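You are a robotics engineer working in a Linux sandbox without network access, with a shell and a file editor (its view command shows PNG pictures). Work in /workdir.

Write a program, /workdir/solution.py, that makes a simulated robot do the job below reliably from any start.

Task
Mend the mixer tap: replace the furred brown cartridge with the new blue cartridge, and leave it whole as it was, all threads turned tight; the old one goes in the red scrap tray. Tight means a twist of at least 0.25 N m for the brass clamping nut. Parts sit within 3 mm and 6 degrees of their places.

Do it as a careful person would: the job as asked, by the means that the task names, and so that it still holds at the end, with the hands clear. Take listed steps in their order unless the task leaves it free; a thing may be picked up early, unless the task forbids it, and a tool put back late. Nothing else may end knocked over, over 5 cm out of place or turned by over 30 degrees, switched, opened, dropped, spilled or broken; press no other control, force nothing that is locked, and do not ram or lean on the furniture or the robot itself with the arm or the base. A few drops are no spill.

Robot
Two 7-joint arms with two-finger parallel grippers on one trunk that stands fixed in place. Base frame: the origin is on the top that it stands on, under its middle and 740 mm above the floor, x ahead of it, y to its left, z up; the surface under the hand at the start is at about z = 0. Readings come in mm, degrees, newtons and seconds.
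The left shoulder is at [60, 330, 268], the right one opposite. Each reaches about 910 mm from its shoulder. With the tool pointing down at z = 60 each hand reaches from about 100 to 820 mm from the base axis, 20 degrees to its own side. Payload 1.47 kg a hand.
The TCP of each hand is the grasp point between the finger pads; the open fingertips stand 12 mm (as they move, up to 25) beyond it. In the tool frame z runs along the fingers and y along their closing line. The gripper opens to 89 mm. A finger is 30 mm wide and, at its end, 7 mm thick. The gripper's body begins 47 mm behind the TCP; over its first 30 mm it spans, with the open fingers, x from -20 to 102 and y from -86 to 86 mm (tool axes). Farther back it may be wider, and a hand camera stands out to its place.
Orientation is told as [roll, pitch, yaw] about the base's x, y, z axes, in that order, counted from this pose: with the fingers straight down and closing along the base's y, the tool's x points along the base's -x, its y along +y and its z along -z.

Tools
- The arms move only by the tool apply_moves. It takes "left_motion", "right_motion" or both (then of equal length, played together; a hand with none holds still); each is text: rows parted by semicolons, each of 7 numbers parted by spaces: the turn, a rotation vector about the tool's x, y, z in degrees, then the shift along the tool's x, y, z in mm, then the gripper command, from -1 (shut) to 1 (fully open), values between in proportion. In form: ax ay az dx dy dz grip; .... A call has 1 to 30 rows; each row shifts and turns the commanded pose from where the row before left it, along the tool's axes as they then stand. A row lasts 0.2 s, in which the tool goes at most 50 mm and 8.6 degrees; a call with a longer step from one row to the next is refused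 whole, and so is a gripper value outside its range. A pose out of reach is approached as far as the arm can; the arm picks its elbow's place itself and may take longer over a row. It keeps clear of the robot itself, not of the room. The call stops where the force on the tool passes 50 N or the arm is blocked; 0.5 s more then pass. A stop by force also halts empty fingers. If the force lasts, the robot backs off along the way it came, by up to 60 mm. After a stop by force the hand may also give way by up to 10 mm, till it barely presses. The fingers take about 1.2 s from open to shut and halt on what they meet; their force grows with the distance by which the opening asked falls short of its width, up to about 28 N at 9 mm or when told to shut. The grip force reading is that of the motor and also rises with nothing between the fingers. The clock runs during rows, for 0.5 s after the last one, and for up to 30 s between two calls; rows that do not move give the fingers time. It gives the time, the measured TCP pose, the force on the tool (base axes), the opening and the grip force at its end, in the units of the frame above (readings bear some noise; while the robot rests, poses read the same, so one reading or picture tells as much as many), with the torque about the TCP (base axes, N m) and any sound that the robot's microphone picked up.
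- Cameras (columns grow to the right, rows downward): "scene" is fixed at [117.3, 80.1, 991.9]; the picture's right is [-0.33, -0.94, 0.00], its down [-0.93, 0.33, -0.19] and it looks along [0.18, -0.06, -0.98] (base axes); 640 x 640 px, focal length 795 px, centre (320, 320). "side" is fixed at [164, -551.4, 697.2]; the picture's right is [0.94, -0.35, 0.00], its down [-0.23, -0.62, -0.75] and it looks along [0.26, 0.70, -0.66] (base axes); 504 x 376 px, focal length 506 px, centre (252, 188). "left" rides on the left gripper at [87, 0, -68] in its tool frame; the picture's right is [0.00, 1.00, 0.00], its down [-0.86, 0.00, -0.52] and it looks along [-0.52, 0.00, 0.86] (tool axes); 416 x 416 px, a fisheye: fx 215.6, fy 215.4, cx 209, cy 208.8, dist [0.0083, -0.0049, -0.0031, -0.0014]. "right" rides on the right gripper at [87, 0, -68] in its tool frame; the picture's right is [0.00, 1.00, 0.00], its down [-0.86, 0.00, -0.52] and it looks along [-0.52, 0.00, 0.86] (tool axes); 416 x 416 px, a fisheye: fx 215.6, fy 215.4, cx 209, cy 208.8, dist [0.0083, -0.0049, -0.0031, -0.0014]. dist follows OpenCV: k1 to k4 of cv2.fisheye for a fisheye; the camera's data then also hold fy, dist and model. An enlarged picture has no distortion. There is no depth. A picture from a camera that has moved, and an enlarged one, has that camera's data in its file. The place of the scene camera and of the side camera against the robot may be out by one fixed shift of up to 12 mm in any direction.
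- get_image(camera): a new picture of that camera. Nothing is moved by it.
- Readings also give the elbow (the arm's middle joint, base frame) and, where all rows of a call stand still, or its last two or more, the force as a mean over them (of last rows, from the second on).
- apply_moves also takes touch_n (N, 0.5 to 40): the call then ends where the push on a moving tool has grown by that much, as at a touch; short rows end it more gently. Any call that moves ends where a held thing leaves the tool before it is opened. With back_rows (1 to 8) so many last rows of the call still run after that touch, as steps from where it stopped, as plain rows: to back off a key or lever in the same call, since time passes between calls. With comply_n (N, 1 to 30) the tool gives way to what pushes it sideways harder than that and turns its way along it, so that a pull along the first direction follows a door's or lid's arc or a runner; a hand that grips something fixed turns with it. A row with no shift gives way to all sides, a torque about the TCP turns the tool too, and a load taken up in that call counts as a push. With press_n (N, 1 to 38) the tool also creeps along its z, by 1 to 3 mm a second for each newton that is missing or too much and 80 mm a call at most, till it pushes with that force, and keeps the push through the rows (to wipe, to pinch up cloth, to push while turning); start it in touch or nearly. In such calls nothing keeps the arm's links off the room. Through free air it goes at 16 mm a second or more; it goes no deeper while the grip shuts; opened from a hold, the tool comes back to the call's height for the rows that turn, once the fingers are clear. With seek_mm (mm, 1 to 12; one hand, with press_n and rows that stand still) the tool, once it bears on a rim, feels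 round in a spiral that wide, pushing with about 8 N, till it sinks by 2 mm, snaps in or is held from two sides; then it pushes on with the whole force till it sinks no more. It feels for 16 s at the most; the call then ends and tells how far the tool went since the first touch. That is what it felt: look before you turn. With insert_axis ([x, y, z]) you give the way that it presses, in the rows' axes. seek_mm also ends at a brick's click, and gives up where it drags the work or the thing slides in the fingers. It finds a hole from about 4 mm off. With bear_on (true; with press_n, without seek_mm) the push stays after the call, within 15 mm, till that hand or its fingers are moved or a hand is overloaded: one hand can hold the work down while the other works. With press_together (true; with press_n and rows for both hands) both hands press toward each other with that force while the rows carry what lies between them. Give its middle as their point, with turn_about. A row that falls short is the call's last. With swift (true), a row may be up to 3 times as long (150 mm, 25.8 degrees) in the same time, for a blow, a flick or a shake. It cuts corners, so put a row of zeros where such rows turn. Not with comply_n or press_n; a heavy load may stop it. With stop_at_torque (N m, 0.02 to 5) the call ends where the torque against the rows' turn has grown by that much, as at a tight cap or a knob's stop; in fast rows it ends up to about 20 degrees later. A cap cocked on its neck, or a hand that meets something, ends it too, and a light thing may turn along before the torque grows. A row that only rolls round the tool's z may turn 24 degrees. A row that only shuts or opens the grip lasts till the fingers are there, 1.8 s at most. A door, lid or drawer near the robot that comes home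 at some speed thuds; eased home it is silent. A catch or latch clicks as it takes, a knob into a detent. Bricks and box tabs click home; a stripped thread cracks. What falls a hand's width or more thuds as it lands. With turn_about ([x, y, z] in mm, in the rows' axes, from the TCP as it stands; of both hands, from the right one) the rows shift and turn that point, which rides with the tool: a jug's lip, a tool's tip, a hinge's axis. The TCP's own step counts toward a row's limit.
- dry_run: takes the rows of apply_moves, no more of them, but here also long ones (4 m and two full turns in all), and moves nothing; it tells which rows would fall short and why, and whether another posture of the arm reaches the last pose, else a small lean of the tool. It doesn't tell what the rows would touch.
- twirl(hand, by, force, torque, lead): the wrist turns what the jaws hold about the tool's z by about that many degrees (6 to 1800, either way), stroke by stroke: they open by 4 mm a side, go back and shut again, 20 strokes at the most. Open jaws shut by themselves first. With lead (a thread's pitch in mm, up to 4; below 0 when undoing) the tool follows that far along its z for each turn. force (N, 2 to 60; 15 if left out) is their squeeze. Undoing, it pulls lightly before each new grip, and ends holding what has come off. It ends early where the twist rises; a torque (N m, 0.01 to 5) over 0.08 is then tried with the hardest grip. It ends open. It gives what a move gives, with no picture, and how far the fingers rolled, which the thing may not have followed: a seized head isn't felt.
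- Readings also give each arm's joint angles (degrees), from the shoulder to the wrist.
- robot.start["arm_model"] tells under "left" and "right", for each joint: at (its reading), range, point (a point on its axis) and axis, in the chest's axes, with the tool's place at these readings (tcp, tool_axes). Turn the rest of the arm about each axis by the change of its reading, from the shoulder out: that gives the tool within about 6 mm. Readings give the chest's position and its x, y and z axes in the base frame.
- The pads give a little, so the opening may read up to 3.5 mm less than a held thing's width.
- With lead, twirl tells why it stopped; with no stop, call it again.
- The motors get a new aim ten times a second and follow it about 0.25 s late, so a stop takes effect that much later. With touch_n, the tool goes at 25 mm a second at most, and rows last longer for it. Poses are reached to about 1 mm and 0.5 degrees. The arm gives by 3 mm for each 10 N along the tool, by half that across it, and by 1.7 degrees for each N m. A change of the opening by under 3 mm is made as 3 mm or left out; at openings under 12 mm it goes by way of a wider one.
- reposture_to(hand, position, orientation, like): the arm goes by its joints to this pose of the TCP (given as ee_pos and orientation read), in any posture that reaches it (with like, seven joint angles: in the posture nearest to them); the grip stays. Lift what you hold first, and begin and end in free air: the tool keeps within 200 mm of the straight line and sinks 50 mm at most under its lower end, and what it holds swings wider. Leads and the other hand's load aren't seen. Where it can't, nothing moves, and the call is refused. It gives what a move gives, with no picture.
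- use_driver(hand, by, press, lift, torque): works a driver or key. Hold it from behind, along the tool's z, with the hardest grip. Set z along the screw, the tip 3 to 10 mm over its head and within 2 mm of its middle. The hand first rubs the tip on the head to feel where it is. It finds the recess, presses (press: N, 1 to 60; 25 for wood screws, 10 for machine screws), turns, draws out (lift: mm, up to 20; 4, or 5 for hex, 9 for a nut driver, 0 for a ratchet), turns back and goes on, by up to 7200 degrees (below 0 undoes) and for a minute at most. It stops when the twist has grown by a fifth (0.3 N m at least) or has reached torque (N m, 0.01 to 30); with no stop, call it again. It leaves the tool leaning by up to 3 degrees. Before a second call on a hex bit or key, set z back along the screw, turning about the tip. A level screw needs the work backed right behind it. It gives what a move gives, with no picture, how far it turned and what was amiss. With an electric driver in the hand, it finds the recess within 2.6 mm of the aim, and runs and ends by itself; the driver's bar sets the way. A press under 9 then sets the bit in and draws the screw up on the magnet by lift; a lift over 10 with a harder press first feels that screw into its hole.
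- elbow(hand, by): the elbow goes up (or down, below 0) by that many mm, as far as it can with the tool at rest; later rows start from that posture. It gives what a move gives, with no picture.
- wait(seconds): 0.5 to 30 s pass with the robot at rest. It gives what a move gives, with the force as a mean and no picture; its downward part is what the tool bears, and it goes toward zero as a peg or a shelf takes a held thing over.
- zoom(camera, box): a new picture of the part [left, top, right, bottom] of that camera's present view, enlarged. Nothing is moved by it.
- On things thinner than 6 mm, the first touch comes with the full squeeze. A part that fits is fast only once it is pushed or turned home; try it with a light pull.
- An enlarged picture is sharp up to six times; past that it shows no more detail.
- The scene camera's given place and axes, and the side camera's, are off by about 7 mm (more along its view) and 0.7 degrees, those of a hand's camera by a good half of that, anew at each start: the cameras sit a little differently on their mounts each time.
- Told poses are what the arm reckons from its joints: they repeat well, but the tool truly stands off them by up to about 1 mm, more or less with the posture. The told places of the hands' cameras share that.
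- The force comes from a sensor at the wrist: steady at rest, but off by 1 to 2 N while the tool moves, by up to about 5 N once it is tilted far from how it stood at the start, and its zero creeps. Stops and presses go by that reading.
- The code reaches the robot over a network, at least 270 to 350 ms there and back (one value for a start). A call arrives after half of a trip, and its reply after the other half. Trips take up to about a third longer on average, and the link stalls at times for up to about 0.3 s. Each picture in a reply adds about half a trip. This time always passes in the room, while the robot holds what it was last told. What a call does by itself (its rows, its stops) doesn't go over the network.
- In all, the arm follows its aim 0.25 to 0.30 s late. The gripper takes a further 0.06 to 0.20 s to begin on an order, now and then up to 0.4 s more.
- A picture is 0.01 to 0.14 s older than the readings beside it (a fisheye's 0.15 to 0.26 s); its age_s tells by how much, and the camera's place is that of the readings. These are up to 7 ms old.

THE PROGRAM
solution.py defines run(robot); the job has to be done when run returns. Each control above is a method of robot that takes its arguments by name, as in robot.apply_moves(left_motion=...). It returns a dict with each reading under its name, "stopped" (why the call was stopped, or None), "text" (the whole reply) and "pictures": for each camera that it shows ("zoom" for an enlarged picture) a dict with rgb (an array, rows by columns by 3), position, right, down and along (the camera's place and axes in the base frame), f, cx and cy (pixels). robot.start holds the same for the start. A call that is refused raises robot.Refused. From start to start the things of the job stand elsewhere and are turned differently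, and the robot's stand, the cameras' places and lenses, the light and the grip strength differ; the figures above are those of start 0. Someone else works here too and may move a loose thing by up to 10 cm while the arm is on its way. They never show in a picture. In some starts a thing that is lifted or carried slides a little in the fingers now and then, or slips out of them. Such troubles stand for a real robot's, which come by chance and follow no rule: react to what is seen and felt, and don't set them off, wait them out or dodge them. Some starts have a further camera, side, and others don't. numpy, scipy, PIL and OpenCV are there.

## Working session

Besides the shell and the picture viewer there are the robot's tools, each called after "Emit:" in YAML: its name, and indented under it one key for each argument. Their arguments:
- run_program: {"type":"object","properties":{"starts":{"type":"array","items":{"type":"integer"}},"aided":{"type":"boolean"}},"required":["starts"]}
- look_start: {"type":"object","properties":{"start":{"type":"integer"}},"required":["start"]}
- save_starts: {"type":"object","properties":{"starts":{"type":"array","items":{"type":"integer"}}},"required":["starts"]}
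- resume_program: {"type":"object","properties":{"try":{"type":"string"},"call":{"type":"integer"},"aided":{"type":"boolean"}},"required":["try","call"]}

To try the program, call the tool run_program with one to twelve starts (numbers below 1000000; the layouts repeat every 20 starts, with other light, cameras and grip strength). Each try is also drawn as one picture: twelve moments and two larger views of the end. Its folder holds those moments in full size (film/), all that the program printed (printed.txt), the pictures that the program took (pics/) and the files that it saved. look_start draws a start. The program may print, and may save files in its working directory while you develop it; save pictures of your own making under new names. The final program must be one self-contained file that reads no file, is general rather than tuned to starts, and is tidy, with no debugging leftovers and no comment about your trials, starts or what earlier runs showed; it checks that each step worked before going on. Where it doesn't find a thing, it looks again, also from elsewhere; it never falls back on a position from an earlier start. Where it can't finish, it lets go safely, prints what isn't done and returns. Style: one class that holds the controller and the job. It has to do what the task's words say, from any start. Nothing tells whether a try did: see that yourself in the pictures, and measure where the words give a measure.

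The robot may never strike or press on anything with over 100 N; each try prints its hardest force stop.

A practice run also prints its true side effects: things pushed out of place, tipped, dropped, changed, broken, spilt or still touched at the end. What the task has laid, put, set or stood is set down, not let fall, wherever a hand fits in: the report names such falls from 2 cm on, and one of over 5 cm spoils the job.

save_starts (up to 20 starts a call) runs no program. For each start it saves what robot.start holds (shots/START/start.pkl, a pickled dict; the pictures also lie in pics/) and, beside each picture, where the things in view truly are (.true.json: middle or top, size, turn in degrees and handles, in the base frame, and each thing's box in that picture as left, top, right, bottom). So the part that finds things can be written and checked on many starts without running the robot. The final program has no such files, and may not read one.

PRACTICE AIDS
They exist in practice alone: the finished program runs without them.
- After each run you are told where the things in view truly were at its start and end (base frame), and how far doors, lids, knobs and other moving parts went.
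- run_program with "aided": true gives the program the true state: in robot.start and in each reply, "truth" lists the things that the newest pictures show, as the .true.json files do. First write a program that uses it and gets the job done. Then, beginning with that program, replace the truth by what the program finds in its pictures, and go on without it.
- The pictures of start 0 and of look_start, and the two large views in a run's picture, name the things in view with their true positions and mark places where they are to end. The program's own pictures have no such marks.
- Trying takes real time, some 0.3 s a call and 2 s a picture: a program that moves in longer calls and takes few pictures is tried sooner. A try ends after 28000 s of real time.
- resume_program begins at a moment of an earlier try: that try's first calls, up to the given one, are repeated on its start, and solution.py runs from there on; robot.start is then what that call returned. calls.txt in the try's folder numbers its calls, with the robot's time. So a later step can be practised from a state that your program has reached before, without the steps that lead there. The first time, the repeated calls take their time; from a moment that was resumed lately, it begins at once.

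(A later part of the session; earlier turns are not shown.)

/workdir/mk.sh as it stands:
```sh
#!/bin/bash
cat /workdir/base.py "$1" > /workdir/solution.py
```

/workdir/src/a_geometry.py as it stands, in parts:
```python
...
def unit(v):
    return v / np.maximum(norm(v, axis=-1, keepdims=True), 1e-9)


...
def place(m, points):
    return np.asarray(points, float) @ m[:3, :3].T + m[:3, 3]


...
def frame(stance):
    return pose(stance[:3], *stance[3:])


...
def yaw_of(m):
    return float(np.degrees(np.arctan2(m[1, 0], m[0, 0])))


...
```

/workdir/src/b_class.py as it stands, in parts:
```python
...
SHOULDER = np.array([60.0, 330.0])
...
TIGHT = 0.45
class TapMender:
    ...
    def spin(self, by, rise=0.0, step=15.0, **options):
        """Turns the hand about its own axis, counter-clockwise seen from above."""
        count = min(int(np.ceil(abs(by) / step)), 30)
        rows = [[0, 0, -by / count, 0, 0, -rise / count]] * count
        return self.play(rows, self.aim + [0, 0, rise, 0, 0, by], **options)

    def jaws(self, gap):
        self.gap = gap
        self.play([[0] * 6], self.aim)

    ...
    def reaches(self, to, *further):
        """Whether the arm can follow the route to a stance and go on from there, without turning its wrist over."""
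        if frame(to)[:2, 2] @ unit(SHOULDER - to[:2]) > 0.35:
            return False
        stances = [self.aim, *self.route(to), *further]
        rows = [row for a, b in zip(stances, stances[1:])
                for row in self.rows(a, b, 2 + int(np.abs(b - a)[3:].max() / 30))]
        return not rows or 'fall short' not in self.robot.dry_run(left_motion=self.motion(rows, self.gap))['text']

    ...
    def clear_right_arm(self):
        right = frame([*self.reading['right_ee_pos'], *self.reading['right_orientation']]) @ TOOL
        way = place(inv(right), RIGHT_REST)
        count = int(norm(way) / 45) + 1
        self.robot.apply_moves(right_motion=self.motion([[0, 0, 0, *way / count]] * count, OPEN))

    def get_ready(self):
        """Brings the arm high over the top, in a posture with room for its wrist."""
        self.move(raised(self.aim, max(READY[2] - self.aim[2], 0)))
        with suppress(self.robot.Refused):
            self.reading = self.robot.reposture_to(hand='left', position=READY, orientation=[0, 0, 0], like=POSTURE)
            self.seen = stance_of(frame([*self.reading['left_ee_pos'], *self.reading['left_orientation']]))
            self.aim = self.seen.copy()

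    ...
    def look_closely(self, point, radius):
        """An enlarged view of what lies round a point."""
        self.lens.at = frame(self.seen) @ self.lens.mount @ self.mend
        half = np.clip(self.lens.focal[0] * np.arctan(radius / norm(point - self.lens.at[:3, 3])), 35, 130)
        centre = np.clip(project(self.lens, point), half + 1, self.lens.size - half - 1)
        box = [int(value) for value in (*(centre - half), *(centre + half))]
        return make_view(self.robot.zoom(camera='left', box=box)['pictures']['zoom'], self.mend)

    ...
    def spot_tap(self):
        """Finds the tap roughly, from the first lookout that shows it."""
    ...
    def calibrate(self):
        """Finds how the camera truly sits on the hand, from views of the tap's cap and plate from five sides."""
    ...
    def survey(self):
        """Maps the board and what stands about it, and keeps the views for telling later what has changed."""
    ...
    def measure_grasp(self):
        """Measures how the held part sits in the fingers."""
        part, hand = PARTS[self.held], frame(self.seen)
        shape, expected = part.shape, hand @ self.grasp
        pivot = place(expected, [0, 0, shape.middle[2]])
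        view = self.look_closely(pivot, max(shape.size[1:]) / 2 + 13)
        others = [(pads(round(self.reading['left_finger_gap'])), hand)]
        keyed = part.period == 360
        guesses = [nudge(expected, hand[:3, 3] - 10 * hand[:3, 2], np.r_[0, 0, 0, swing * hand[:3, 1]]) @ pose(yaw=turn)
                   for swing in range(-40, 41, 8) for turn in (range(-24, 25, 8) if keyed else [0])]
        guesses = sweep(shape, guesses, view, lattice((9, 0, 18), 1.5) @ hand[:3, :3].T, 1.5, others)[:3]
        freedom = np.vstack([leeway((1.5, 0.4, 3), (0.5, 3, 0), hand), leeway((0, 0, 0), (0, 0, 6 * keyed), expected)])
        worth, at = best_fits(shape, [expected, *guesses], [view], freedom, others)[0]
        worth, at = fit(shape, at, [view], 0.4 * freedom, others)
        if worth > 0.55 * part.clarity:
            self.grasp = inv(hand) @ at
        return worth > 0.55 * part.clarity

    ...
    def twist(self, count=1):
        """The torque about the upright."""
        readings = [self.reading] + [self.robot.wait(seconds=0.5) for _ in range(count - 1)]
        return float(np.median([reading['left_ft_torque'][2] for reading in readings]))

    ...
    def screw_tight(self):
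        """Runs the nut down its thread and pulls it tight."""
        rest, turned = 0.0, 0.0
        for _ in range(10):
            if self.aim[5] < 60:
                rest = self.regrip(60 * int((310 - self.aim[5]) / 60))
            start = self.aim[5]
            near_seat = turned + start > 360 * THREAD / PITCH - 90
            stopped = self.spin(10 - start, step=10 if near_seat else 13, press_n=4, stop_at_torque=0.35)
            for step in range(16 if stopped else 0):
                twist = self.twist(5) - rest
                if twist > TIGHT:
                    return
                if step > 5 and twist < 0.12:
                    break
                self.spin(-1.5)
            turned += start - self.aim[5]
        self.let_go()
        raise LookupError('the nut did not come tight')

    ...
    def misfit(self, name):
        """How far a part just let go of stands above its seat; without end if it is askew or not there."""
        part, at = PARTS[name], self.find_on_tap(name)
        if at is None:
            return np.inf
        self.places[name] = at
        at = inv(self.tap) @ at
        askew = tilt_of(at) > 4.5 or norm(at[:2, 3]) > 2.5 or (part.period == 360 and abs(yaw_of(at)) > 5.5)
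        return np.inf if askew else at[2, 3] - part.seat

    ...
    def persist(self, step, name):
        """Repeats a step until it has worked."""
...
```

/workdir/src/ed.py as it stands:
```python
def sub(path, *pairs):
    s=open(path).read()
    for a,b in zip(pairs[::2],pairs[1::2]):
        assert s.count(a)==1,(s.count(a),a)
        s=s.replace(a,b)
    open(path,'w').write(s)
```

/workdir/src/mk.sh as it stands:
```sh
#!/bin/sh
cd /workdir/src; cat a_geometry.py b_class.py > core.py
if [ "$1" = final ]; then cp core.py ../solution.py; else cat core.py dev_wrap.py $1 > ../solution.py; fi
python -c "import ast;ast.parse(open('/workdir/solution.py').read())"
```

```bash
cd /workdir; echo 22; awk '/put_on lever/,/put_on cap/' runs/023_start22/log.txt | cut -c1-230; echo 51; grep -n -B6 -A32 '!!' runs/023_start51/log.txt | cut -c1-230 | head -70
```

```text
22
 375    put_on lever t 628.5
 382      examine lever spot [385.7  58.3] w 0.59 at [386.9  59.1  25.5] tilt 0 | ERR [ 0.9  2.1 -0.5] yaw -1 truetilt 0 age 0 (2.8s)
 383      choose_grip lever plain True width 41.5 stance [414.8  58.6  38.4   0.    0.   -1.2] (0.0s)
 386    . {'touch_n': 5} [415.4, 58.1, 38.2] [0.1, -0.1, -0.9] F [-0.7, -0.4, 0.1] Tz 0.01 gap 58.1  
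 388      enter lever t 649.9
 391        measure_grasp lever True w 0.67 rel [ -1.4   0.4 -27.2] tilt 1.2 yaw 180 at [274.5 187.1 208.7] tilt 1 | ERR [-0.5  2.1  0.7] yaw -2 truetilt 0 age 0 (0.5s)
 392        measure_tap lever w 0.75 [304.  186.1  -0.1] yaw 179.8 | true [281.0, 185.0, 52.0] -90.0 (0.3s)
 395      . {'touch_n': 4} [304.9, 185.4, 177.3] [-0.2, -1.1, 0.0] F [-0.4, -0.6, -1.1] Tz 0.0 gap 41.6 the force on the tool changed by as much 
 396      . {'press_n': 7, 'comply_n': 2} [304.6, 185.7, 168.9] [-0.3, -1.0, -0.1] F [-2.8, -2.3, 2.2] Tz -0.02 gap 41.6  
 397      . {'touch_n': 4} [305.0, 185.4, 166.5] [-0.2, -1.0, -0.1] F [0.9, -0.4, -0.3] Tz -0.02 gap 41.6 the force on the tool changed by as much 
 398    . {'press_n': 28} [307.3, 185.3, 160.4] [0.1, -1.5, -0.3] F [-6.6, 6.0, 23.4] Tz -0.14 gap 41.1  ['heard: snap']
 403          measure_tap  w 0.75 [303.9 186.3  -0.1] yaw 179.8 | true [281.0, 185.0, 52.0] -90.0 (0.3s)
 403        find_on_tap lever w 0.65 rel [  0.1   0.3 136.4] at [276.1 184.1 152. ] tilt 1 | ERR [0.1 1.1 0. ] yaw -0 truetilt 0 age 0 (0.6s)
 403      misfit lever -0.6 true [137.0, 168.0] (0.6s)
 403    put_on cap t 673.4
51
146- 330    put_on lever t 595.8
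147- 337      examine lever spot [374.5 267.8] w 0.59 at [376.2 267.7  25.5] tilt 0 | ERR [ 0.2 -0.3 -0.5] yaw -0 truetilt 0 age 0 (2.6s)
148- 338      choose_grip lever plain True width 41.5 stance [404.2 267.4  38.4   0.    0.   -0.5] (0.0s)
149- 341    . {'touch_n': 5} [404.3, 267.7, 38.1] [0.0, -0.2, -0.3] F [0.1, -0.2, 0.5] Tz 0.01 gap 58.0  
150- 343      enter lever t 618.6
151- 344      . {} [404.1, 267.7, 201.4] [-0.2, -0.5, -0.2] F [0.1, -0.1, 0.4] Tz 0.01 gap 14.8 the held thing left the tool; the comman 
152: 346      !! enter lever LookupError('the lever slipped out of the fingers')
153: 346    !! put_on lever LookupError('the lever slipped out of the fingers')
154- 346    get_ready  t 625.5
155- 348    put_on lever t 628.9
156- 359      examine lever spot [376.3 267.8] w 0.47 at [431.7 246.3  27. ] tilt 86 | ERR [ 0.7 -0.7  0. ] yaw 0 truetilt 88 age 0 (6.2s)
157- 360      choose_grip lever plain False width 7 stance [412.2 242.1  45.7  -4.  -13.3   3.9] lean (3.619295569279642, array([-60.,  -5.])) (0.2s)
158- 363    . {'touch_n': 5} [411.8, 241.2, 46.3] [-4.0, -13.4, 4.1] F [0.1, 0.0, 0.6] Tz 0.0 gap 22.3  
159- 365      set_down lever t 659.6
160- 366        landing lever [356.7 284.1  45.8 -60.   -5.    4. ] (0.0s)
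161- 372        measure_grasp lever True w 0.52 rel [ 41.2  19.  -24.4] tilt 90.4 yaw -180 at [372.6 268.8 128. ] tilt 31 | ERR [-1.4  1.8  1. ] yaw 0 truetilt 31 age 0 (0.4s)
162- 373        landing lever [359.4 283.3  49.2 -60.    0.    4. ] (0.0s)
163- 376      . {'touch_n': 3} [359.2, 282.6, 49.8] [-60.1, -0.2, 3.9] F [0.4, 0.0, 0.8] Tz -0.02 gap 6.8 the force on the tool changed by as much 
164- 378      get_ready  t 679.0
165- 386      examine lever spot [373.8 267.3] w 0.60 at [369.6 275.9  25.5] tilt 0 | ERR [-0.4 -1.1 -0.5] yaw 1 truetilt 0 age 0 (3.2s)
166- 387      choose_grip lever plain True width 41.5 stance [397.5 277.7  38.4   0.    0.    3.5] (0.0s)
167- 390    . {'touch_n': 5} [398.0, 277.8, 38.8] [0.0, -0.3, 3.6] F [0.2, -0.1, 0.3] Tz 0.0 gap 57.6  
168- 392      enter lever t 705.9
169- 395        measure_grasp lever True w 0.65 rel [ -1.4   0.1 -28.4] tilt 1.2 yaw -180 at [274.6 134.5 208. ] tilt 1 | ERR [-0.4 -0.5  1. ] yaw 1 truetilt 0 age 0 (0.5s)
170- 396        measure_tap lever w 0.73 [304.1 134.6   0. ] yaw -179.9 | true [281.0, 135.0, 52.0] -90.0 (0.2s)
171- 399      . {'touch_n': 4} [304.7, 134.4, 167.0] [-0.2, -1.2, -0.2] F [-0.3, 0.5, 1.2] Tz 0.01 gap 41.8 the force on the tool changed by as much 
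172- 400    . {'press_n': 28} [306.3, 134.8, 160.2] [-0.1, -1.5, -0.1] F [-5.3, 9.2, 23.1] Tz 0.03 gap 41.8  ['heard: snap']
173- 405          measure_tap  w 0.73 [304.6 134.3   0. ] yaw -179.9 | true [282.0, 135.0, 52.0] -90.0 (0.2s)
174- 405        find_on_tap lever w 0.59 rel [  0.3  -0.1 136.8] at [276.6 134.8 152.8] tilt 1 | ERR [-0.4 -0.2  0.8] yaw 0 truetilt 0 age 0 (0.6s)
175- 405      misfit lever -0.2 true [137.0, 168.0] (0.6s)
176- 405    put_on cap t 727.5
177- 412      examine cap spot [340.    1.5] w 0.74 at [340.    1.4  17. ] tilt 0 | ERR [ 0.  -0.6  0. ] yaw 0 truetilt 0 age 0 (1.2s)
178- 413      choose_grip cap plain True width 19 stance [340.    1.4  38.2   0.    0.   13.7] (0.0s)
179- 416    . {'touch_n': 5} [339.4, 1.5, 38.2] [-0.3, 0.1, 13.7] F [0.1, 0.3, 0.4] Tz 0.01 gap 34.9  
180- 418      enter cap t 748.8
181- 421        measure_grasp cap True w 0.70 rel [  1.1  -0.5 -27.5] tilt 0.3 yaw 180 at [305.8 133.8 215.4] tilt 0 | ERR [-0.2 -0.2  0.4] yaw 0 truetilt 0 age 0 (0.2s)
182- 422        measure_tap cap w 0.66 [304.7 134.5   0. ] yaw -179.9 | true [282.0, 135.0, 52.0] -90.0 (0.4s)
183- 425      . {'touch_n': 4} [304.1, 135.0, 190.9] [0.1, -0.1, -0.1] F [0.2, 0.3, 1.0] Tz 0.01 gap 18.7 the force on the tool changed by as much 
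184- 426    . {'press_n': 18} [304.4, 134.6, 189.6] [0.0, -0.2, -0.2] F [-6.8, 4.0, 17.7] Tz 0.01 gap 18.7  ['heard: snap']
185- 431          measure_tap  w 0.66 [304.7 134.9   0. ] yaw -179.9 | true [282.0, 135.0, 52.0] -90.0 (0.4s)
```

```bash
cd /workdir; for p in lever new; do echo "== $p"; grep -h -E "find_on_tap $p" runs/02[13]_start*/log.txt | awk '{$1="";print}' | cut -c1-130 | sed 's/find_on_tap//' | awk 'NR%1==0' | grep -o "w 0.*truetilt [0-9]*" | cut -c1-110; done | head -90; grep -h "measure_grasp lever" runs/023_start*/log.txt | grep -o "yaw -\?[0-9]* at.*" | sed 's/at.*ERR//' | tr '\n' ';'
```

```text
== lever
w 0.63 rel [ -0.8 -0.2 136.7] at [276.3 135.1 152.4] tilt 1 | ERR [0.3 0.1 0.4] yaw -1 truetilt 0
w 0.61 rel [ -0.3 -0.2 136.7] at [277.7 135.1 152.8] tilt 1 | ERR [1.7 0.1 0.8] yaw 0 truetilt 0
w 0.64 rel [ -0.9 0.6 136.4] at [261.5 -0.4 151.9] tilt 0 | ERR [ 1.5 -0.4 -0.1] yaw 1 truetilt 0
w 0.63 rel [ -0.8 -0.1 136.4] at [276.4 185.5 151.9] tilt 1 | ERR [ 0.4 0.5 -0.1] yaw -0 truetilt 0
w 0.67 rel [ -0.1 -0.1 136.8] at [227.4 86.1 152.5] tilt 0 | ERR [1.4 1.1 0.5] yaw -0 truetilt 0
w 0.63 rel [ -0.8 -0.2 136.2] at [277.6 134.7 151.4] tilt 1 | ERR [ 1.6 -0.3 -0.6] yaw 0 truetilt 0
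w 0.63 rel [ -0.1 -0. 136.5] at [276.9 135.2 152.1] tilt 0 | ERR [0.9 0.2 0.1] yaw -0 truetilt 0
w 0.65 rel [ -0.3 -0. 136.7] at [277.1 135.4 152.2] tilt 0 | ERR [1.1 0.4 0.2] yaw -0 truetilt 0
w 0.62 rel [ 0.8 0.3 137.6] at [276.8 185.3 153. ] tilt 1 | ERR [0.8 0.3 1. ] yaw -0 truetilt 0
w 0.62 rel [ 0.6 0.2 137.5] at [276.7 183.9 152.7] tilt 0 | ERR [-0.3 -0.1 0.7] yaw -0 truetilt 0
w 0.56 rel [ 0.6 -1.9 135. ] at [334.1 132.3 151.1] tilt 0 | ERR [58.1 -2.7 -0.9] yaw 176 truetilt 0
w 0.63 rel [ 0.5 -1.9 135.7] at [277.9 131.8 151.7] tilt 1 | ERR [ 0.9 -1.2 -0.3] yaw 1 truetilt 0
w 0.62 rel [ -0.7 0.1 136.3] at [277.7 135.3 152.3] tilt 1 | ERR [1.7 0.3 0.3] yaw -0 truetilt 0
w 0.65 rel [ -0.7 -0.1 137.2] at [277.2 135. 153.2] tilt 1 | ERR [ 1.2 -0. 0.2] yaw -0 truetilt 0
w 0.61 rel [ 0.5 -0.4 137.4] at [226.8 86.4 152.8] tilt 1 | ERR [0.8 1.4 0.8] yaw -0 truetilt 0
w 0.63 rel [ 0.3 -0.2 137.4] at [226.6 85.2 152.8] tilt 1 | ERR [0.6 1.2 0.8] yaw -0 truetilt 0
w 0.62 rel [ -0. -0.4 137. ] at [276.4 134.4 152.6] tilt 1 | ERR [ 0.4 -0.6 0.6] yaw -0 truetilt 0
w 0.61 rel [ -0.7 -0.9 137.7] at [276.7 134.5 153.5] tilt 1 | ERR [ 0.7 -0.5 1.5] yaw -0 truetilt 0
w 0.61 rel [ -0.7 -0.8 137.8] at [276.8 134.5 153.5] tilt 1 | ERR [ 0.8 -0.5 1.5] yaw -0 truetilt 0
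w 0.63 rel [ -0.4 -0.1 136.4] at [276.6 134.9 151.9] tilt 1 | ERR [ 0.6 -0.1 -0.1] yaw -0 truetilt 0
w 0.62 rel [ -0.6 -0.1 136.3] at [276.7 135.2 151.8] tilt 1 | ERR [ 0.7 0.2 -0.2] yaw -0 truetilt 0
w 0.61 rel [ -0.4 0.1 136.5] at [277.8 135.1 152.5] tilt 1 | ERR [1.8 0.1 0.5] yaw 0 truetilt 0
w 0.61 rel [ -0.9 0. 135.8] at [278.6 136.2 151.4] tilt 0 | ERR [ 1.6 0.2 -0.6] yaw 0 truetilt 0
w 0.64 rel [ -0.2 -0. 136.5] at [276.7 186. 152.2] tilt 1 | ERR [0.7 1. 0.2] yaw 0 truetilt 0
w 0.65 rel [ 0.1 0.3 136.4] at [276.1 184.1 152. ] tilt 1 | ERR [0.1 1.1 0. ] yaw -0 truetilt 0
w 0.64 rel [ -0.3 0.1 136.3] at [227.2 86.3 152.3] tilt 1 | ERR [1.2 1.3 0.3] yaw -0 truetilt 0
w 0.66 rel [ -0.6 0.2 137.2] at [226.7 85.9 153.2] tilt 1 | ERR [0.7 0.9 0.2] yaw -1 truetilt 0
w 0.64 rel [ -0.4 -0.2 136. ] at [277.7 134.8 152. ] tilt 1 | ERR [ 1.7 -0.2 0. ] yaw 1 truetilt 0
w 0.65 rel [ -0.6 -0.1 136. ] at [277.6 135.2 151.9] tilt 1 | ERR [ 1.6 -0.8 -0.1] yaw 1 truetilt 0
w 0.66 rel [ -0.6 -0.4 136.2] at [277.4 134. 152.3] tilt 1 | ERR [ 1.4 -1. 0.3] yaw 0 truetilt 0
w 0.65 rel [ -0.4 -0.4 136.3] at [277.2 134.1 152.4] tilt 0 | ERR [ 1.2 -0.9 0.4] yaw -0 truetilt 0
w 0.62 rel [ -0.5 -0.2 136.5] at [276.9 134.7 152.9] tilt 1 | ERR [ 0.9 -0.3 0.9] yaw -0 truetilt 0
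w 0.64 rel [ -0.6 -0.2 136.4] at [276.9 134.2 152.7] tilt 1 | ERR [ 0.9 -0.8 0.7] yaw -0 truetilt 0
w 0.64 rel [ -0.6 -0.1 136.6] at [277.2 135.3 152.2] tilt 1 | ERR [1.2 0.3 0.2] yaw -0 truetilt 0
w 0.69 rel [ -0.4 -0. 137. ] at [277.2 133.6 152.5] tilt 0 | ERR [ 0.2 -0.4 0.5] yaw 0 truetilt 0
w 0.61 rel [ -0.4 0. 136.4] at [277. 134.5 151.8] tilt 1 | ERR [ 1. -0.5 -0.2] yaw -0 truetilt 0
w 0.63 rel [ -0.4 -0.2 137. ] at [276.6 134.7 152.2] tilt 0 | ERR [-0.4 -0.3 0.2] yaw 0 truetilt 0
w 0.66 rel [ -0.6 0.3 136.9] at [226.7 85.7 152.9] tilt 1 | ERR [0.7 0.7 0.9] yaw 0 truetilt 0
w 0.67 rel [ -0.1 0. 136.7] at [226.5 85.2 152.9] tilt 1 | ERR [ 0.5 0.2 -0.1] yaw 0 truetilt 0
w 0.62 rel [ -0.4 0. 136.7] at [276.7 134.7 152.4] tilt 1 | ERR [ 0.7 -0.3 0.4] yaw 0 truetilt 0
w 0.59 rel [ -0.6 -0. 137.2] at [276.6 134.7 152.9] tilt 0 | ERR [ 0.6 -0.3 0.9] yaw 0 truetilt 0
w 0.56 rel [ -0. -0. 136.5] at [276.7 134.7 152.5] tilt 1 | ERR [ 0.7 -0.3 0.5] yaw 0 truetilt 0
w 0.59 rel [ 0.3 -0.1 136.8] at [276.6 134.8 152.8] tilt 1 | ERR [-0.4 -0.2 0.8] yaw 0 truetilt 0
== new
w 0.82 rel [-0.1 -0.2 74.3] at [302.1 134.7 113.2] tilt 0 | ERR [-0.9 -0.3 0.2] yaw -1 truetilt 0
w 0.82 rel [ 0.6 0.1 74.8] at [302.8 135.3 114.1] tilt 0 | ERR [-0.2 0.3 1.1] yaw -0 truetilt 0
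w 0.86 rel [ 0.2 -0.1 73.9] at [301.9 185.8 112.6] tilt 0 | ERR [-1.1 0.8 -0.4] yaw -1 truetilt 0
w 0.84 rel [-0.6 0.8 74.5] at [253.3 85.2 113.6] tilt 0 | ERR [-0.7 1.2 0.6] yaw 1 truetilt 0
w 0.87 rel [ 0.2 0.3 74. ] at [303. 134.5 112.5] tilt 0 | ERR [-0. -0.5 -0.5] yaw -0 truetilt 0
w 0.87 rel [ 0. -0.4 74.1] at [302.6 134.8 113.1] tilt 0 | ERR [-0.4 -0.2 0.1] yaw 0 truetilt 0
w 0.83 rel [-0.5 0.5 75.4] at [303.2 184.5 114.1] tilt 0 | ERR [-0.8 -0.5 1.1] yaw 0 truetilt 0
w 0.86 rel [-0.8 -0.7 73.9] at [304. 132.5 113.4] tilt 1 | ERR [ 0. -1.5 0.4] yaw 2 truetilt 0
w 0.84 rel [ 0.2 -0.1 73.6] at [302.8 135.5 112.8] tilt 0 | ERR [-0.2 0.5 -0.2] yaw -0 truetilt 0
w 0.79 rel [-0. 0.3 74.4] at [252.8 86. 113.1] tilt 0 | ERR [-0.2 1. 0.1] yaw 0 truetilt 0
w 0.85 rel [ 0. -0.1 74. ] at [302.2 133.7 112.8] tilt 0 | ERR [-0.8 -0.3 -0.2] yaw -0 truetilt 0
w 0.86 rel [ 0. 0. 74.7] at [302.4 133.1 113.8] tilt 0 | ERR [-0.6 -0.9 0.8] yaw -1 truetilt 0
w 0.86 rel [ 0. 0. 73.8] at [301.5 134.5 112.5] tilt 0 | ERR [-0.5 -0.5 -0.5] yaw 0 truetilt 0
w 0.82 rel [-0. 0. 75.] at [303.2 135.3 114.2] tilt 0 | ERR [0.2 0.3 1.2] yaw 0 truetilt 0
w 0.87 rel [ 0.4 -0.1 73.9] at [301.7 186.1 112.8] tilt 0 | ERR [-1.3 1.1 -0.2] yaw 0 truetilt 0
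w 0.86 rel [ 0.3 0.3 74.2] at [252.6 85.9 113.4] tilt 0 | ERR [-0.4 0.9 0.4] yaw -1 truetilt 0
w 0.88 rel [ 0.1 0.4 74.1] at [302.8 133.9 113.3] tilt 0 | ERR [-0.2 -0.1 0.3] yaw 0 truetilt 0
w 0.88 rel [-0.1 -0.3 73.6] at [302.3 134.1 113. ] tilt 0 | ERR [-0.7 -0.9 0. ] yaw 1 truetilt 0
w 0.85 rel [ 0.1 0. 73.9] at [301.7 133.8 113.5] tilt 0 | ERR [-0.3 -0.2 0.5] yaw -0 truetilt 0
w 0.85 rel [ 0.2 0. 74. ] at [302.6 134.2 112.9] tilt 0 | ERR [-0.4 0.2 -0.1] yaw 0 truetilt 0
w 0.86 rel [ 0.1 0.3 74. ] at [302.3 133.8 112.5] tilt 0 | ERR [-0.7 -0.2 -0.5] yaw -0 truetilt 0
w 0.87 rel [ 0.1 -0. 73.9] at [252.2 85.9 113.2] tilt 0 | ERR [-0.8 0.9 0.2] yaw 0 truetilt 0
w 0.87 rel [ 0.3 -0.1 74.1] at [301.8 134.5 113.2] tilt 0 | ERR [-1.2 -0.5 0.2] yaw 0 truetilt 0
w 0.83 rel [ 0.4 0.1 75.2] at [301.8 134.4 114.3] tilt 0 | ERR [-1.2 -0.6 1.3] yaw 1 truetilt 0
yaw 179  [0.2 1.  0.8] yaw -2 truetilt 1 age 0 (0.5s);yaw 179  [-0.2 -0.6  0.8] yaw 1 truetilt 0 age 0 (0.6s);yaw -180  [ 0.8 -0.1  0.7] yaw 0 truetilt 1 age 0 (0.6s);yaw -180  [0.4 0.1 0.8] yaw 1 truetilt 0 age 0 (0.5s);yaw 179  [-0.1  1.5  0.8] yaw -1 truetilt 1 age 0 (0.5s);yaw 180  [-0.5  2.1  0.7] yaw -2 truetilt 0 age 0 (0.5s);yaw 179  [0.  0.9 2. ] yaw -2 truetilt 1 age 0 (0.5s);yaw 179  [-0.1  1.6  1.5] yaw -2 truetilt 0 age 0 (0.5s);yaw -179  [ 0.1 -0.6  1.7] yaw 2 truetilt 1 age 0 (0.5s);yaw -178  [ 0.1 -1.2  1.2] yaw 2 truetilt 0 age 0 (0.5s);yaw 178  [-0.3 -0.2  1.3] yaw -1 truetilt 1 age 0 (0.5s);yaw -180  [-0.1 -0.7  1. ] yaw 2 truetilt 0 age 0 (0.5s);yaw 179  [ 0.8 -0.4  0.7] yaw -1 truetilt 1 age 0 (0.5s);yaw 179  [ 0.  -1.1  0.9] yaw 1 truetilt 0 age 0 (0.5s);yaw 179  [ 0.8 -0.   0.8] yaw -1 truetilt 1 age 0 (0.6s);yaw 179  [0.6 0.3 0.8] yaw -2 truetilt 0 age 0 (0.5s);yaw 178  [-0.6  0.1  1.5] yaw -2 truetilt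 1 age 0 (0.6s);yaw -180  [ 0.1 -1.9  0.4] yaw 1 truetilt 0 age 0 (0.5s);yaw -179  [ 0.6 -0.4  0.8] yaw 2 truetilt 0 age 0 (0.5s);yaw -179  [0.1 1.5 1.5] yaw -2 truetilt 2 age 0 (0.5s);yaw 179  [-0.3  0.1  0.8] yaw -1 truetilt 1 age 0 (0.6s);yaw -180  [-0.2 -1.3  1.6] yaw 2 truetilt 0 age 0 (0.5s);yaw 179  [-0.3  0.5  0.9] yaw -1 truetilt 1 age 0 (0.5s);yaw -180  [-1.4  1.8  1. ] yaw 0 truetilt 31 age 0 (0.4s);yaw -180  [-0.4 -0.5  1. ] yaw 1 truetilt 0 age 0 (0.5s);
```

```bash
cd /workdir; for s in 20 22 46; do awk '/screw_tight/,/misfit nut/' runs/023_start$s/log.txt | cut -c1-200 | tail -14; echo; done; grep -n "" runs/023_start20/calls.txt | sed -n '1,3p;296,330p' | cut -c1-170
```

```text
 262      . {'press_n': 4, 'stop_at_torque': 0.35} [305.0, 135.1, 119.5] [-0.2, -0.5, 9.6] F [3.2, 0.8, 1.7] Tz 0.04 gap 42.4  
 265        twist  -0.01 yaw 310.0 (0.0s)
 267      . {'press_n': 4, 'stop_at_torque': 0.35} [304.2, 135.0, 117.7] [-0.1, -0.1, 9.6] F [-1.0, 0.8, 4.3] Tz 0.03 gap 42.4  
 270        twist  -0.02 yaw 309.7 (0.0s)
 272      . {'press_n': 4, 'stop_at_torque': 0.35} [303.9, 135.0, 115.8] [0.0, 0.2, 10.0] F [-3.1, -2.0, 5.5] Tz 0.02 gap 42.4  
 275        twist  -0.01 yaw 310.1 (0.0s)
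 277      . {'press_n': 4, 'stop_at_torque': 0.35} [304.4, 134.5, 114.2] [-0.1, 0.3, 60.7] F [2.6, -1.4, 0.8] Tz -0.51 gap 42.4 the torque grew by the amount asked; the 
 281        twist nut -0.26 yaw 60.7 (0.0s)
 286        twist nut 0.36 yaw 60.9 (0.0s)
 291        twist nut 0.38 yaw 59.6 (0.0s)
 296        twist nut 0.46 yaw 58.1 (0.0s)
 301          measure_tap  w 0.76 [303.2 134.6  -0.4] yaw 179.8 | true [281.0, 135.0, 52.0] -90.0 (0.2s)
 301        find_on_tap nut w 0.57 rel [-0.6 -0.  85.8] at [303.9 134.6  99.9] tilt 0 | ERR [-1.1 -0.4 -0.1] yaw -0 truetilt 0 age 0 (0.5s)
 301      misfit nut -0.2 true [86.0, 115.0] (0.5s)

 270      . {'press_n': 4, 'stop_at_torque': 0.35} [303.1, 185.3, 122.9] [-0.2, 0.2, 9.7] F [-1.5, -4.3, 2.5] Tz -0.05 gap 42.5  
 273        twist  -0.01 yaw 309.9 (0.0s)
 275      . {'press_n': 4, 'stop_at_torque': 0.35} [304.4, 185.6, 121.8] [-0.1, 0.1, 9.5] F [-1.3, -5.0, 1.4] Tz -0.04 gap 42.5  
 278        twist  -0.01 yaw 310.0 (0.0s)
 280      . {'press_n': 4, 'stop_at_torque': 0.35} [304.1, 185.3, 121.2] [-0.1, 0.2, 40.6] F [-0.7, 0.7, 2.3] Tz -0.46 gap 42.5 the torque grew by the amount asked; the 
 284        twist nut -0.13 yaw 40.6 (0.0s)
 289        twist nut 0.28 yaw 41.1 (0.0s)
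 294        twist nut 0.40 yaw 39.5 (0.0s)
 299        twist nut 0.43 yaw 38.3 (0.0s)
 304        twist nut 0.39 yaw 36.8 (0.0s)
 309        twist nut 0.65 yaw 35.4 (0.0s)
 315          measure_tap  w 0.75 [303.4 186.2  -0.1] yaw 179.8 | true [281.0, 185.0, 52.0] -90.0 (0.2s)
 315        find_on_tap nut w 0.64 rel [-0.4  0.1 86.1] at [303.9 186.2 100.5] tilt 0 | ERR [-1.1  1.2  0.5] yaw 0 truetilt 0 age 0 (0.5s)
 315      misfit nut 0.1 true [86.0, 115.0] (0.5s)

 235      . {'press_n': 4, 'stop_at_torque': 0.35} [304.2, 134.5, 117.9] [0.0, 0.1, 9.5] F [0.1, 0.6, 3.8] Tz 0.04 gap 42.2  
 238        twist  0.00 yaw 309.7 (0.0s)
 240      . {'press_n': 4, 'stop_at_torque': 0.35} [304.6, 134.4, 115.9] [0.1, 0.2, 10.0] F [-0.4, 0.6, 3.7] Tz 0.0 gap 42.2  
 243        twist  0.00 yaw 310.1 (0.0s)
 245      . {'press_n': 4, 'stop_at_torque': 0.35} [304.8, 134.4, 114.4] [0.0, 0.1, 60.7] F [1.4, -0.6, 0.0] Tz -0.46 gap 42.2 the torque grew by the amount asked; the 
 249        twist nut -0.31 yaw 60.7 (0.0s)
 254        twist nut 0.30 yaw 61.4 (0.0s)
 259        twist nut 0.34 yaw 60.0 (0.0s)
 264        twist nut 0.29 yaw 58.6 (0.0s)
 269        twist nut 0.32 yaw 57.0 (0.0s)
 274        twist nut 0.54 yaw 55.7 (0.0s)
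 279          measure_tap  w 0.74 [303.9 133.9  -0.5] yaw 179.8 | true [282.0, 135.0, 52.0] -90.0 (0.2s)
 279        find_on_tap nut w 0.58 rel [-0.2 -0.2 86.3] at [304.2 134.1 100.4] tilt 0 | ERR [-0.8 -0.9  0.4] yaw 1 truetilt 0 age 0 (0.6s)
 279      misfit nut 0.3 true [86.0, 115.0] (0.6s)

1:1 2.7 s apply_moves
2:2 4.2 s apply_moves
3:3 5.5 s reposture_to
296:296 508.6 s wait
297:297 510.1 s apply_moves
298:298 511.5 s apply_moves
299:299 513.8 s apply_moves
300:300 515.5 s apply_moves
301:301 515.8 s zoom
302:302 516.7 s dry_run
303:303 518.9 s apply_moves
304:304 520.3 s apply_moves
305:305 520.6 s zoom
306:306 521.6 s dry_run
307:307 524.4 s apply_moves
308:308 524.8 s zoom
309:309 525.8 s dry_run
310:310 529.1 s apply_moves
311:311 530.1 s apply_moves
312:312 532.6 s apply_moves
313:313 534.8 s apply_moves
314:314 536.8 s apply_moves
315:315 540.0 s apply_moves
316:316 542.7 s apply_moves
317:317 543.0 s zoom
318:318 543.7 s zoom
319:319 545.6 s apply_moves
320:320 546.6 s apply_moves
321:321 553.0 s apply_moves
322:322 555.5 s apply_moves
323:323 557.9 s apply_moves
324:324 559.3 s apply_moves
325:325 560.8 s apply_moves
326:326 562.2 s apply_moves
327:327 562.6 s zoom
328:328 564.9 s apply_moves
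329:329 567.0 s apply_moves
330:330 570.5 s apply_moves
```

```bash
cd /workdir/src; cat > m_test2.py <<'E'

def MAIN(job):
    job.gap = 0
    job.jaws(62); job.robot.wait(seconds=5); job.reading = job.robot.wait(seconds=0.5)
    rest = job.twist(7); job.aim = job.seen.copy()
    job.jaws(0)
    out = []
    for k in range(22):
        job.spin(1.0)
        out.append('%.1f:%.2f' % (job.seen[5], job.twist(5) - rest))
    print('rest', round(rest, 2), ' '.join(out))
E
./mk.sh m_test2.py
```

```text
(no output)
```

Emit:
resume_program:
  try: "023_start20"
  call: 296

```text
start 20: the program ran to its end; ended at 669 s after 120 calls; force stops 0; side effects: mt nut is still touched; picture: runs/024_start20/film.png
truly, at the start (base frame, mm): new blue cartridge middle [232.0, -4.0, 49.0], turned 58.0 degrees; yellow limit ring middle [305.0, 135.0, 129.0], turned -90.0 degrees; chrome dome cover middle [305.0, 135.0, 102.0], turned -90.0 degrees; chrome tap lever middle [276.0, 135.0, 152.0], turned -90.0 degrees; black lever cap middle [305.0, 135.0, 169.0], turned -90.0 degrees; red scrap tray top [231.0, -95.0, 14.0], turned 168.0 degrees; tap body middle [281.0, 135.0, 52.0], turned -90.0 degrees; tap service board middle [340.0, 135.0, 5.0], turned -90.0 degrees; tap leaflet middle [605.0, 80.0, 133.0], turned -87.0 degrees; red scrap tray middle [231.0, -95.0, 25.0], turned 168.0 degrees; orange towel middle [342.0, -319.0, 23.0], its own corners [[318.0, -363.0, 3.0], [451.0, -435.0, 11.0], [455.0, -369.0, 25.0], [205.0, -308.0, 3.0]], 26% lying open; teal work t-shirt middle [361.0, 594.0, 46.0], its own corners (two of the hem, then the upper outer ends) [[404.0, 692.0, 2.0], [385.0, 660.0, 1.0], [321.0, 691.0, 31.0], [335.0, 690.0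, 4.0]], the middle of its top edge [339.0, 535.0, 79.0], 12% lying open
truly, at the end (base frame, mm): new blue cartridge middle [302.0, 135.0, 113.0], turned -90.0 degrees; yellow limit ring middle [414.0, 24.0, 16.0], turned -90.0 degrees; brass clamping nut middle [305.0, 135.0, 100.0], turned -71.0 degrees; chrome dome cover middle [378.0, -53.0, 30.0], turned -90.0 degrees; chrome tap lever middle [374.0, 267.0, 26.0], turned -90.0 degrees; black lever cap middle [324.0, 1.0, 17.0], turned -60.0 degrees; furred brown cartridge middle [231.0, -94.0, 53.0], turned -75.0 degrees; red scrap tray top [231.0, -95.0, 14.0], turned 168.0 degrees; tap body middle [281.0, 135.0, 52.0], turned -90.0 degrees; tap service board middle [340.0, 135.0, 5.0], turned -90.0 degrees; red scrap tray middle [231.0, -95.0, 25.0], turned 168.0 degrees; tap leaflet middle [605.0, 80.0, 133.0], turned -87.0 degrees; orange towel middle [342.0, -319.0, 23.0], its own corners [[318.0, -363.0, 3.0], [451.0, -435.0, 11.0], [455.0, -369.0, 25.0], [205.0, -308.0, 3.0]], 26% lying open
rest -0.01 57.4:-0.09 58.1:-0.29 59.1:-0.34 60.4:-0.23 61.3:-0.13 62.3:-0.14 63.4:-0.15 64.5:-0.04 65.6:0.04 66.8:-0.09 67.8:-0.06 68.9:-0.15 70.0:-0.05 71.0:0.02 72.1:0.12 73.1:-0.07 74.1:-0.01 75.1:0.09 75.9:-0.07 76.9:-0.07 78.1:0.04 79.1:0.06
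```

Emit:
resume_program:
  try: "023_start46"
  call: 274

```text
start 46: the program ran to its end; ended at 633 s after 120 calls; force stops 0; side effects: mt nut is still touched; picture: runs/025_start46/film.png
truly, at the start (base frame, mm): new blue cartridge middle [204.0, 34.0, 49.0], turned -83.0 degrees; yellow limit ring middle [305.0, 135.0, 129.0], turned -90.0 degrees; chrome dome cover middle [305.0, 135.0, 102.0], turned -90.0 degrees; chrome tap lever middle [276.0, 135.0, 152.0], turned -90.0 degrees; black lever cap middle [305.0, 135.0, 169.0], turned -90.0 degrees; red scrap tray top [330.0, -127.0, 14.0], turned -90.0 degrees; tap body middle [281.0, 135.0, 52.0], turned -90.0 degrees; tap service board middle [340.0, 135.0, 5.0], turned -90.0 degrees; red scrap tray middle [330.0, -127.0, 25.0], turned -90.0 degrees; tap leaflet middle [607.0, 130.0, 133.0], turned -93.0 degrees; teal work t-shirt middle [361.0, 594.0, 46.0], its own corners (two of the hem, then the upper outer ends) [[404.0, 692.0, 2.0], [385.0, 660.0, 1.0], [321.0, 690.0, 31.0], [336.0, 690.0, 4.0]], the middle of its top edge [339.0, 535.0, 79.0], 12% lying open
truly, at the end (base frame, mm): new blue cartridge middle [303.0, 134.0, 113.0], turned -90.0 degrees; yellow limit ring middle [383.0, 5.0, 16.0], turned -90.0 degrees; brass clamping nut middle [305.0, 135.0, 100.0], turned -134.0 degrees; chrome dome cover middle [380.0, 354.0, 30.0], turned -90.0 degrees; chrome tap lever middle [374.0, 268.0, 26.0], turned -90.0 degrees; black lever cap middle [304.0, 2.0, 17.0], turned -90.0 degrees; furred brown cartridge middle [331.0, -126.0, 53.0], turned -75.0 degrees; red scrap tray top [330.0, -127.0, 14.0], turned -90.0 degrees; tap body middle [282.0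, 135.0, 52.0], turned -90.0 degrees; tap service board middle [340.0, 135.0, 5.0], turned -90.0 degrees; red scrap tray middle [330.0, -127.0, 25.0], turned -90.0 degrees; tap leaflet middle [607.0, 130.0, 133.0], turned -93.0 degrees; orange towel middle [342.0, -320.0, 23.0], its own corners [[318.0, -364.0, 3.0], [451.0, -435.0, 11.0], [455.0, -369.0, 25.0], [205.0, -308.0, 3.0]], 26% lying open
rest -0.01 55.0:-0.16 55.5:-0.36 56.2:-0.46 57.4:-0.31 58.5:-0.26 59.3:-0.33 60.5:-0.08 61.5:-0.30 62.7:-0.09 63.7:-0.22 64.8:-0.06 65.7:-0.13 67.0:0.05 68.0:-0.12 69.2:0.07 70.1:-0.02 71.2:-0.08 72.3:0.03 73.3:0.00 74.2:-0.01 75.2:-0.01 76.2:0.00
```

```bash
cd /workdir/src; python - <<'E'
from ed import sub
sub('b_class.py', """            for step in range(16 if stopped else 0):
                twist = self.twist(5) - rest
                if twist > TIGHT:
                    return
                if step > 5 and twist < 0.12:
                    break
""", """            twists = [0.0]
            for step in range(16 if stopped else 0):
                twists.append(self.twist(5) - rest)
                if np.mean(twists[-2:]) > TIGHT:
                    return
                if step > 5 and max(twists[-2:]) < 0.15:
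                    break
""",
"""        pivot = place(expected, [0, 0, shape.middle[2]])
        view = self.look_closely(pivot, max(shape.size[1:]) / 2 + 13)
""", """        view = self.look_closely(place(expected, shape.middle), shape.size.max() / 2 + 13)
""",
"(part.period == 360 and abs(yaw_of(at)) > 5.5)", "(part.period == 360 and abs(yaw_of(at)) > 3.5)",
"        if frame(to)[:2, 2] @ unit(SHOULDER - to[:2]) > 0.35:", "        if to[5] > 305 or frame(to)[:2, 2] @ unit(SHOULDER - to[:2]) > 0.35:")
E
cat > m_test3.py <<'E'

def MAIN(job):
    job.clear_right_arm(); job.get_ready(); job.spot_tap(); job.calibrate(); job.survey()
    job.persist(job.take_off, 'cap')
    for k in range(3):
        job.persist(job.take_off, 'lever')
        job.persist(job.put_on, 'lever')
E
./mk.sh m_test3.py
```

```text
(no output)
```

Emit:
run_program:
  starts: [22,29,47]
  aided: true

```text
start 22: the program ran to its end; ended at 922 s after 785 calls; force stops 3, the hardest at 53 N; side effects: mt new is still touched; picture: runs/026_start22/film.png
truly, at the start (base frame, mm): new blue cartridge middle [308.0, 26.0, 49.0], turned 30.0 degrees; yellow limit ring middle [305.0, 185.0, 129.0], turned -90.0 degrees; chrome dome cover middle [305.0, 185.0, 102.0], turned -90.0 degrees; chrome tap lever middle [276.0, 185.0, 152.0], turned -90.0 degrees; black lever cap middle [305.0, 185.0, 169.0], turned -90.0 degrees; red scrap tray top [181.0, -19.0, 12.0], turned -62.0 degrees; tap leaflet middle [598.0, 186.0, 133.0], turned -90.0 degrees; tap body middle [281.0, 185.0, 52.0], turned -90.0 degrees; tap service board middle [340.0, 185.0, 5.0], turned -90.0 degrees; teal work t-shirt middle [361.0, 644.0, 46.0], its own corners (two of the hem, then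 the upper outer ends) [[404.0, 742.0, 2.0], [385.0, 710.0, 1.0], [321.0, 740.0, 31.0], [336.0, 740.0, 4.0]], the middle of its top edge [339.0, 585.0, 79.0], 12% lying open; red scrap tray middle [179.0, -19.0, 23.0], turned -62.0 degrees; orange towel middle [342.0, -270.0, 23.0], its own corners [[318.0, -314.0, 3.0], [451.0, -385.0, 11.0], [455.0, -319.0, 25.0], [205.0, -258.0, 3.0]], 26% lying open
truly, at the end (base frame, mm): new blue cartridge middle [301.0, 20.0, 49.0], turned 22.0 degrees; yellow limit ring middle [305.0, 185.0, 129.0], turned -90.0 degrees; chrome dome cover middle [305.0, 185.0, 102.0], turned -90.0 degrees; chrome tap lever middle [276.0, 185.0, 152.0], turned -90.0 degrees; black lever cap middle [333.0, 39.0, 17.0], turned -98.0 degrees; red scrap tray top [181.0, -19.0, 12.0], turned -62.0 degrees; tap body middle [281.0, 185.0, 52.0], turned -90.0 degrees; tap service board middle [340.0, 185.0, 5.0], turned -90.0 degrees; red scrap tray middle [179.0, -19.0, 23.0], turned -62.0 degrees; tap leaflet middle [598.0, 186.0, 133.0], turned -90.0 degrees; orange towel middle [342.0, -270.0, 23.0], its own corners [[318.0, -314.0, 3.0], [451.0, -385.0, 11.0], [455.0, -319.0, 25.0], [205.0, -258.0, 3.0]], 26% lying open
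Trying again: the hand met something on its way.
Trying again: the fingers missed the lever cap.
Trying again: the hand can't get at the lever cap.
Trying again: the hand can't get at the lever cap.
Trying again: the arm fell short.
Trying again: the lever cap was not found.
Trying again: the fingers missed the lever cap.
Trying again: the hand met something on its way.
Traceback (most recent call last):
  File "solution.py", line 1467, in run
    MAIN(job)
    ~~~~^^^^^
  File "solution.py", line 1480, in MAIN
    job.persist(job.take_off, 'cap')
    ~~~~~~~~~~~^^^^^^^^^^^^^^^^^^^^^
  File "solution.py", line 1338, in persist
    raise RuntimeError('it went wrong too often')
RuntimeError: it went wrong too often

start 29: the program ran to its end; ended at 413 s after 238 calls; force stops 0; side effects: none; picture: runs/026_start29/film.png
truly, at the start (base frame, mm): new blue cartridge middle [202.0, -35.0, 49.0], turned 48.0 degrees; yellow limit ring middle [305.0, 135.0, 129.0], turned -90.0 degrees; chrome dome cover middle [305.0, 135.0, 102.0], turned -90.0 degrees; chrome tap lever middle [276.0, 135.0, 152.0], turned -90.0 degrees; black lever cap middle [305.0, 135.0, 169.0], turned -90.0 degrees; red scrap tray top [330.0, -127.0, 14.0], turned -90.0 degrees; red scrap tray middle [330.0, -127.0, 25.0], turned -90.0 degrees; tap body middle [281.0, 135.0, 52.0], turned -90.0 degrees; orange towel middle [342.0, -319.0, 23.0], its own corners [[318.0, -363.0, 3.0], [451.0, -435.0, 11.0], [455.0, -369.0, 25.0], [205.0, -308.0, 3.0]], 26% lying open; tap leaflet middle [597.0, 104.0, 133.0], turned -91.0 degrees; tap service board middle [340.0, 135.0, 5.0], turned -90.0 degrees
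truly, at the end (base frame, mm): new blue cartridge middle [202.0, -35.0, 49.0], turned 48.0 degrees; yellow limit ring middle [305.0, 136.0, 129.0], turned -89.0 degrees; chrome dome cover middle [306.0, 136.0, 102.0], turned -89.0 degrees; chrome tap lever middle [277.0, 136.0, 152.0], turned -90.0 degrees; black lever cap middle [318.0, 2.0, 17.0], turned -90.0 degrees; red scrap tray top [330.0, -127.0, 14.0], turned -90.0 degrees; tap body middle [282.0, 135.0, 52.0], turned -89.0 degrees; tap service board middle [340.0, 135.0, 5.0], turned -90.0 degrees; tap leaflet middle [597.0, 104.0, 133.0], turned -91.0 degrees; red scrap tray middle [330.0, -127.0, 25.0], turned -90.0 degrees; orange towel middle [342.0, -319.0, 23.0], its own corners [[318.0, -363.0, 3.0], [451.0, -435.0, 11.0], [455.0, -369.0, 25.0], [205.0, -308.0, 3.0]], 26% lying open
Trying again: the lever would not come up.
Trying again: the lever would not come up.
Trying again: the lever would not come up.
Trying again: the lever would not come up.
Trying again: the lever would not come up.

start 47: the program ran to its end; ended at 435 s after 272 calls; force stops 9, the hardest at 69 N; side effects: mt new is still touched; picture: runs/026_start47/film.png
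truly, at the start (base frame, mm): new blue cartridge middle [278.0, -66.0, 49.0], turned -102.0 degrees; yellow limit ring middle [255.0, 85.0, 129.0], turned -90.0 degrees; chrome dome cover middle [255.0, 85.0, 102.0], turned -90.0 degrees; chrome tap lever middle [226.0, 85.0, 152.0], turned -90.0 degrees; black lever cap middle [255.0, 85.0, 169.0], turned -90.0 degrees; red scrap tray top [174.0, -88.0, 14.0], turned -33.0 degrees; red scrap tray middle [174.0, -88.0, 25.0], turned -33.0 degrees; tap body middle [231.0, 85.0, 52.0], turned -90.0 degrees; tap leaflet middle [562.0, 137.0, 133.0], turned -91.0 degrees; tap service board middle [290.0, 85.0, 5.0], turned -90.0 degrees; orange towel middle [292.0, -369.0, 23.0], its own corners [[268.0, -413.0, 3.0], [401.0, -485.0, 11.0], [405.0, -419.0, 25.0], [155.0, -358.0, 3.0]], 26% lying open
truly, at the end (base frame, mm): new blue cartridge middle [281.0, -71.0, 50.0], turned -81.0 degrees; yellow limit ring middle [255.0, 85.0, 129.0], turned -90.0 degrees; chrome dome cover middle [255.0, 85.0, 102.0], turned -90.0 degrees; chrome tap lever middle [226.0, 85.0, 152.0], turned -90.0 degrees; black lever cap middle [321.0, -82.0, 19.0], turned 7.0 degrees; red scrap tray top [174.0, -88.0, 14.0], turned -33.0 degrees; red scrap tray middle [174.0, -88.0, 25.0], turned -33.0 degrees; tap service board middle [290.0, 85.0, 5.0], turned -90.0 degrees; tap body middle [231.0, 85.0, 52.0], turned -90.0 degrees; orange towel middle [292.0, -369.0, 23.0], its own corners [[268.0, -413.0, 3.0], [401.0, -485.0, 11.0], [405.0, -419.0, 25.0], [155.0, -358.0, 3.0]], 26% lying open; tap leaflet middle [562.0, 137.0, 133.0], turned -91.0 degrees
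Trying again: the arm fell short.
Trying again: the hand met something on its way.
Trying again: the hand met something on its way.
Trying again: the hand met something on its way.
Trying again: the hand met something on its way.
Trying again: the hand met something on its way.
Trying again: the fingers missed the lever cap.
Trying again: the arm fell short.
Traceback (most recent call last):
  File "solution.py", line 1467, in run
    MAIN(job)
    ~~~~^^^^^
  File "solution.py", line 1480, in MAIN
    job.persist(job.take_off, 'cap')
    ~~~~~~~~~~~^^^^^^^^^^^^^^^^^^^^^
  File "solution.py", line 1338, in persist
    raise RuntimeError('it went wrong too often')
RuntimeError: it went wrong too often
```

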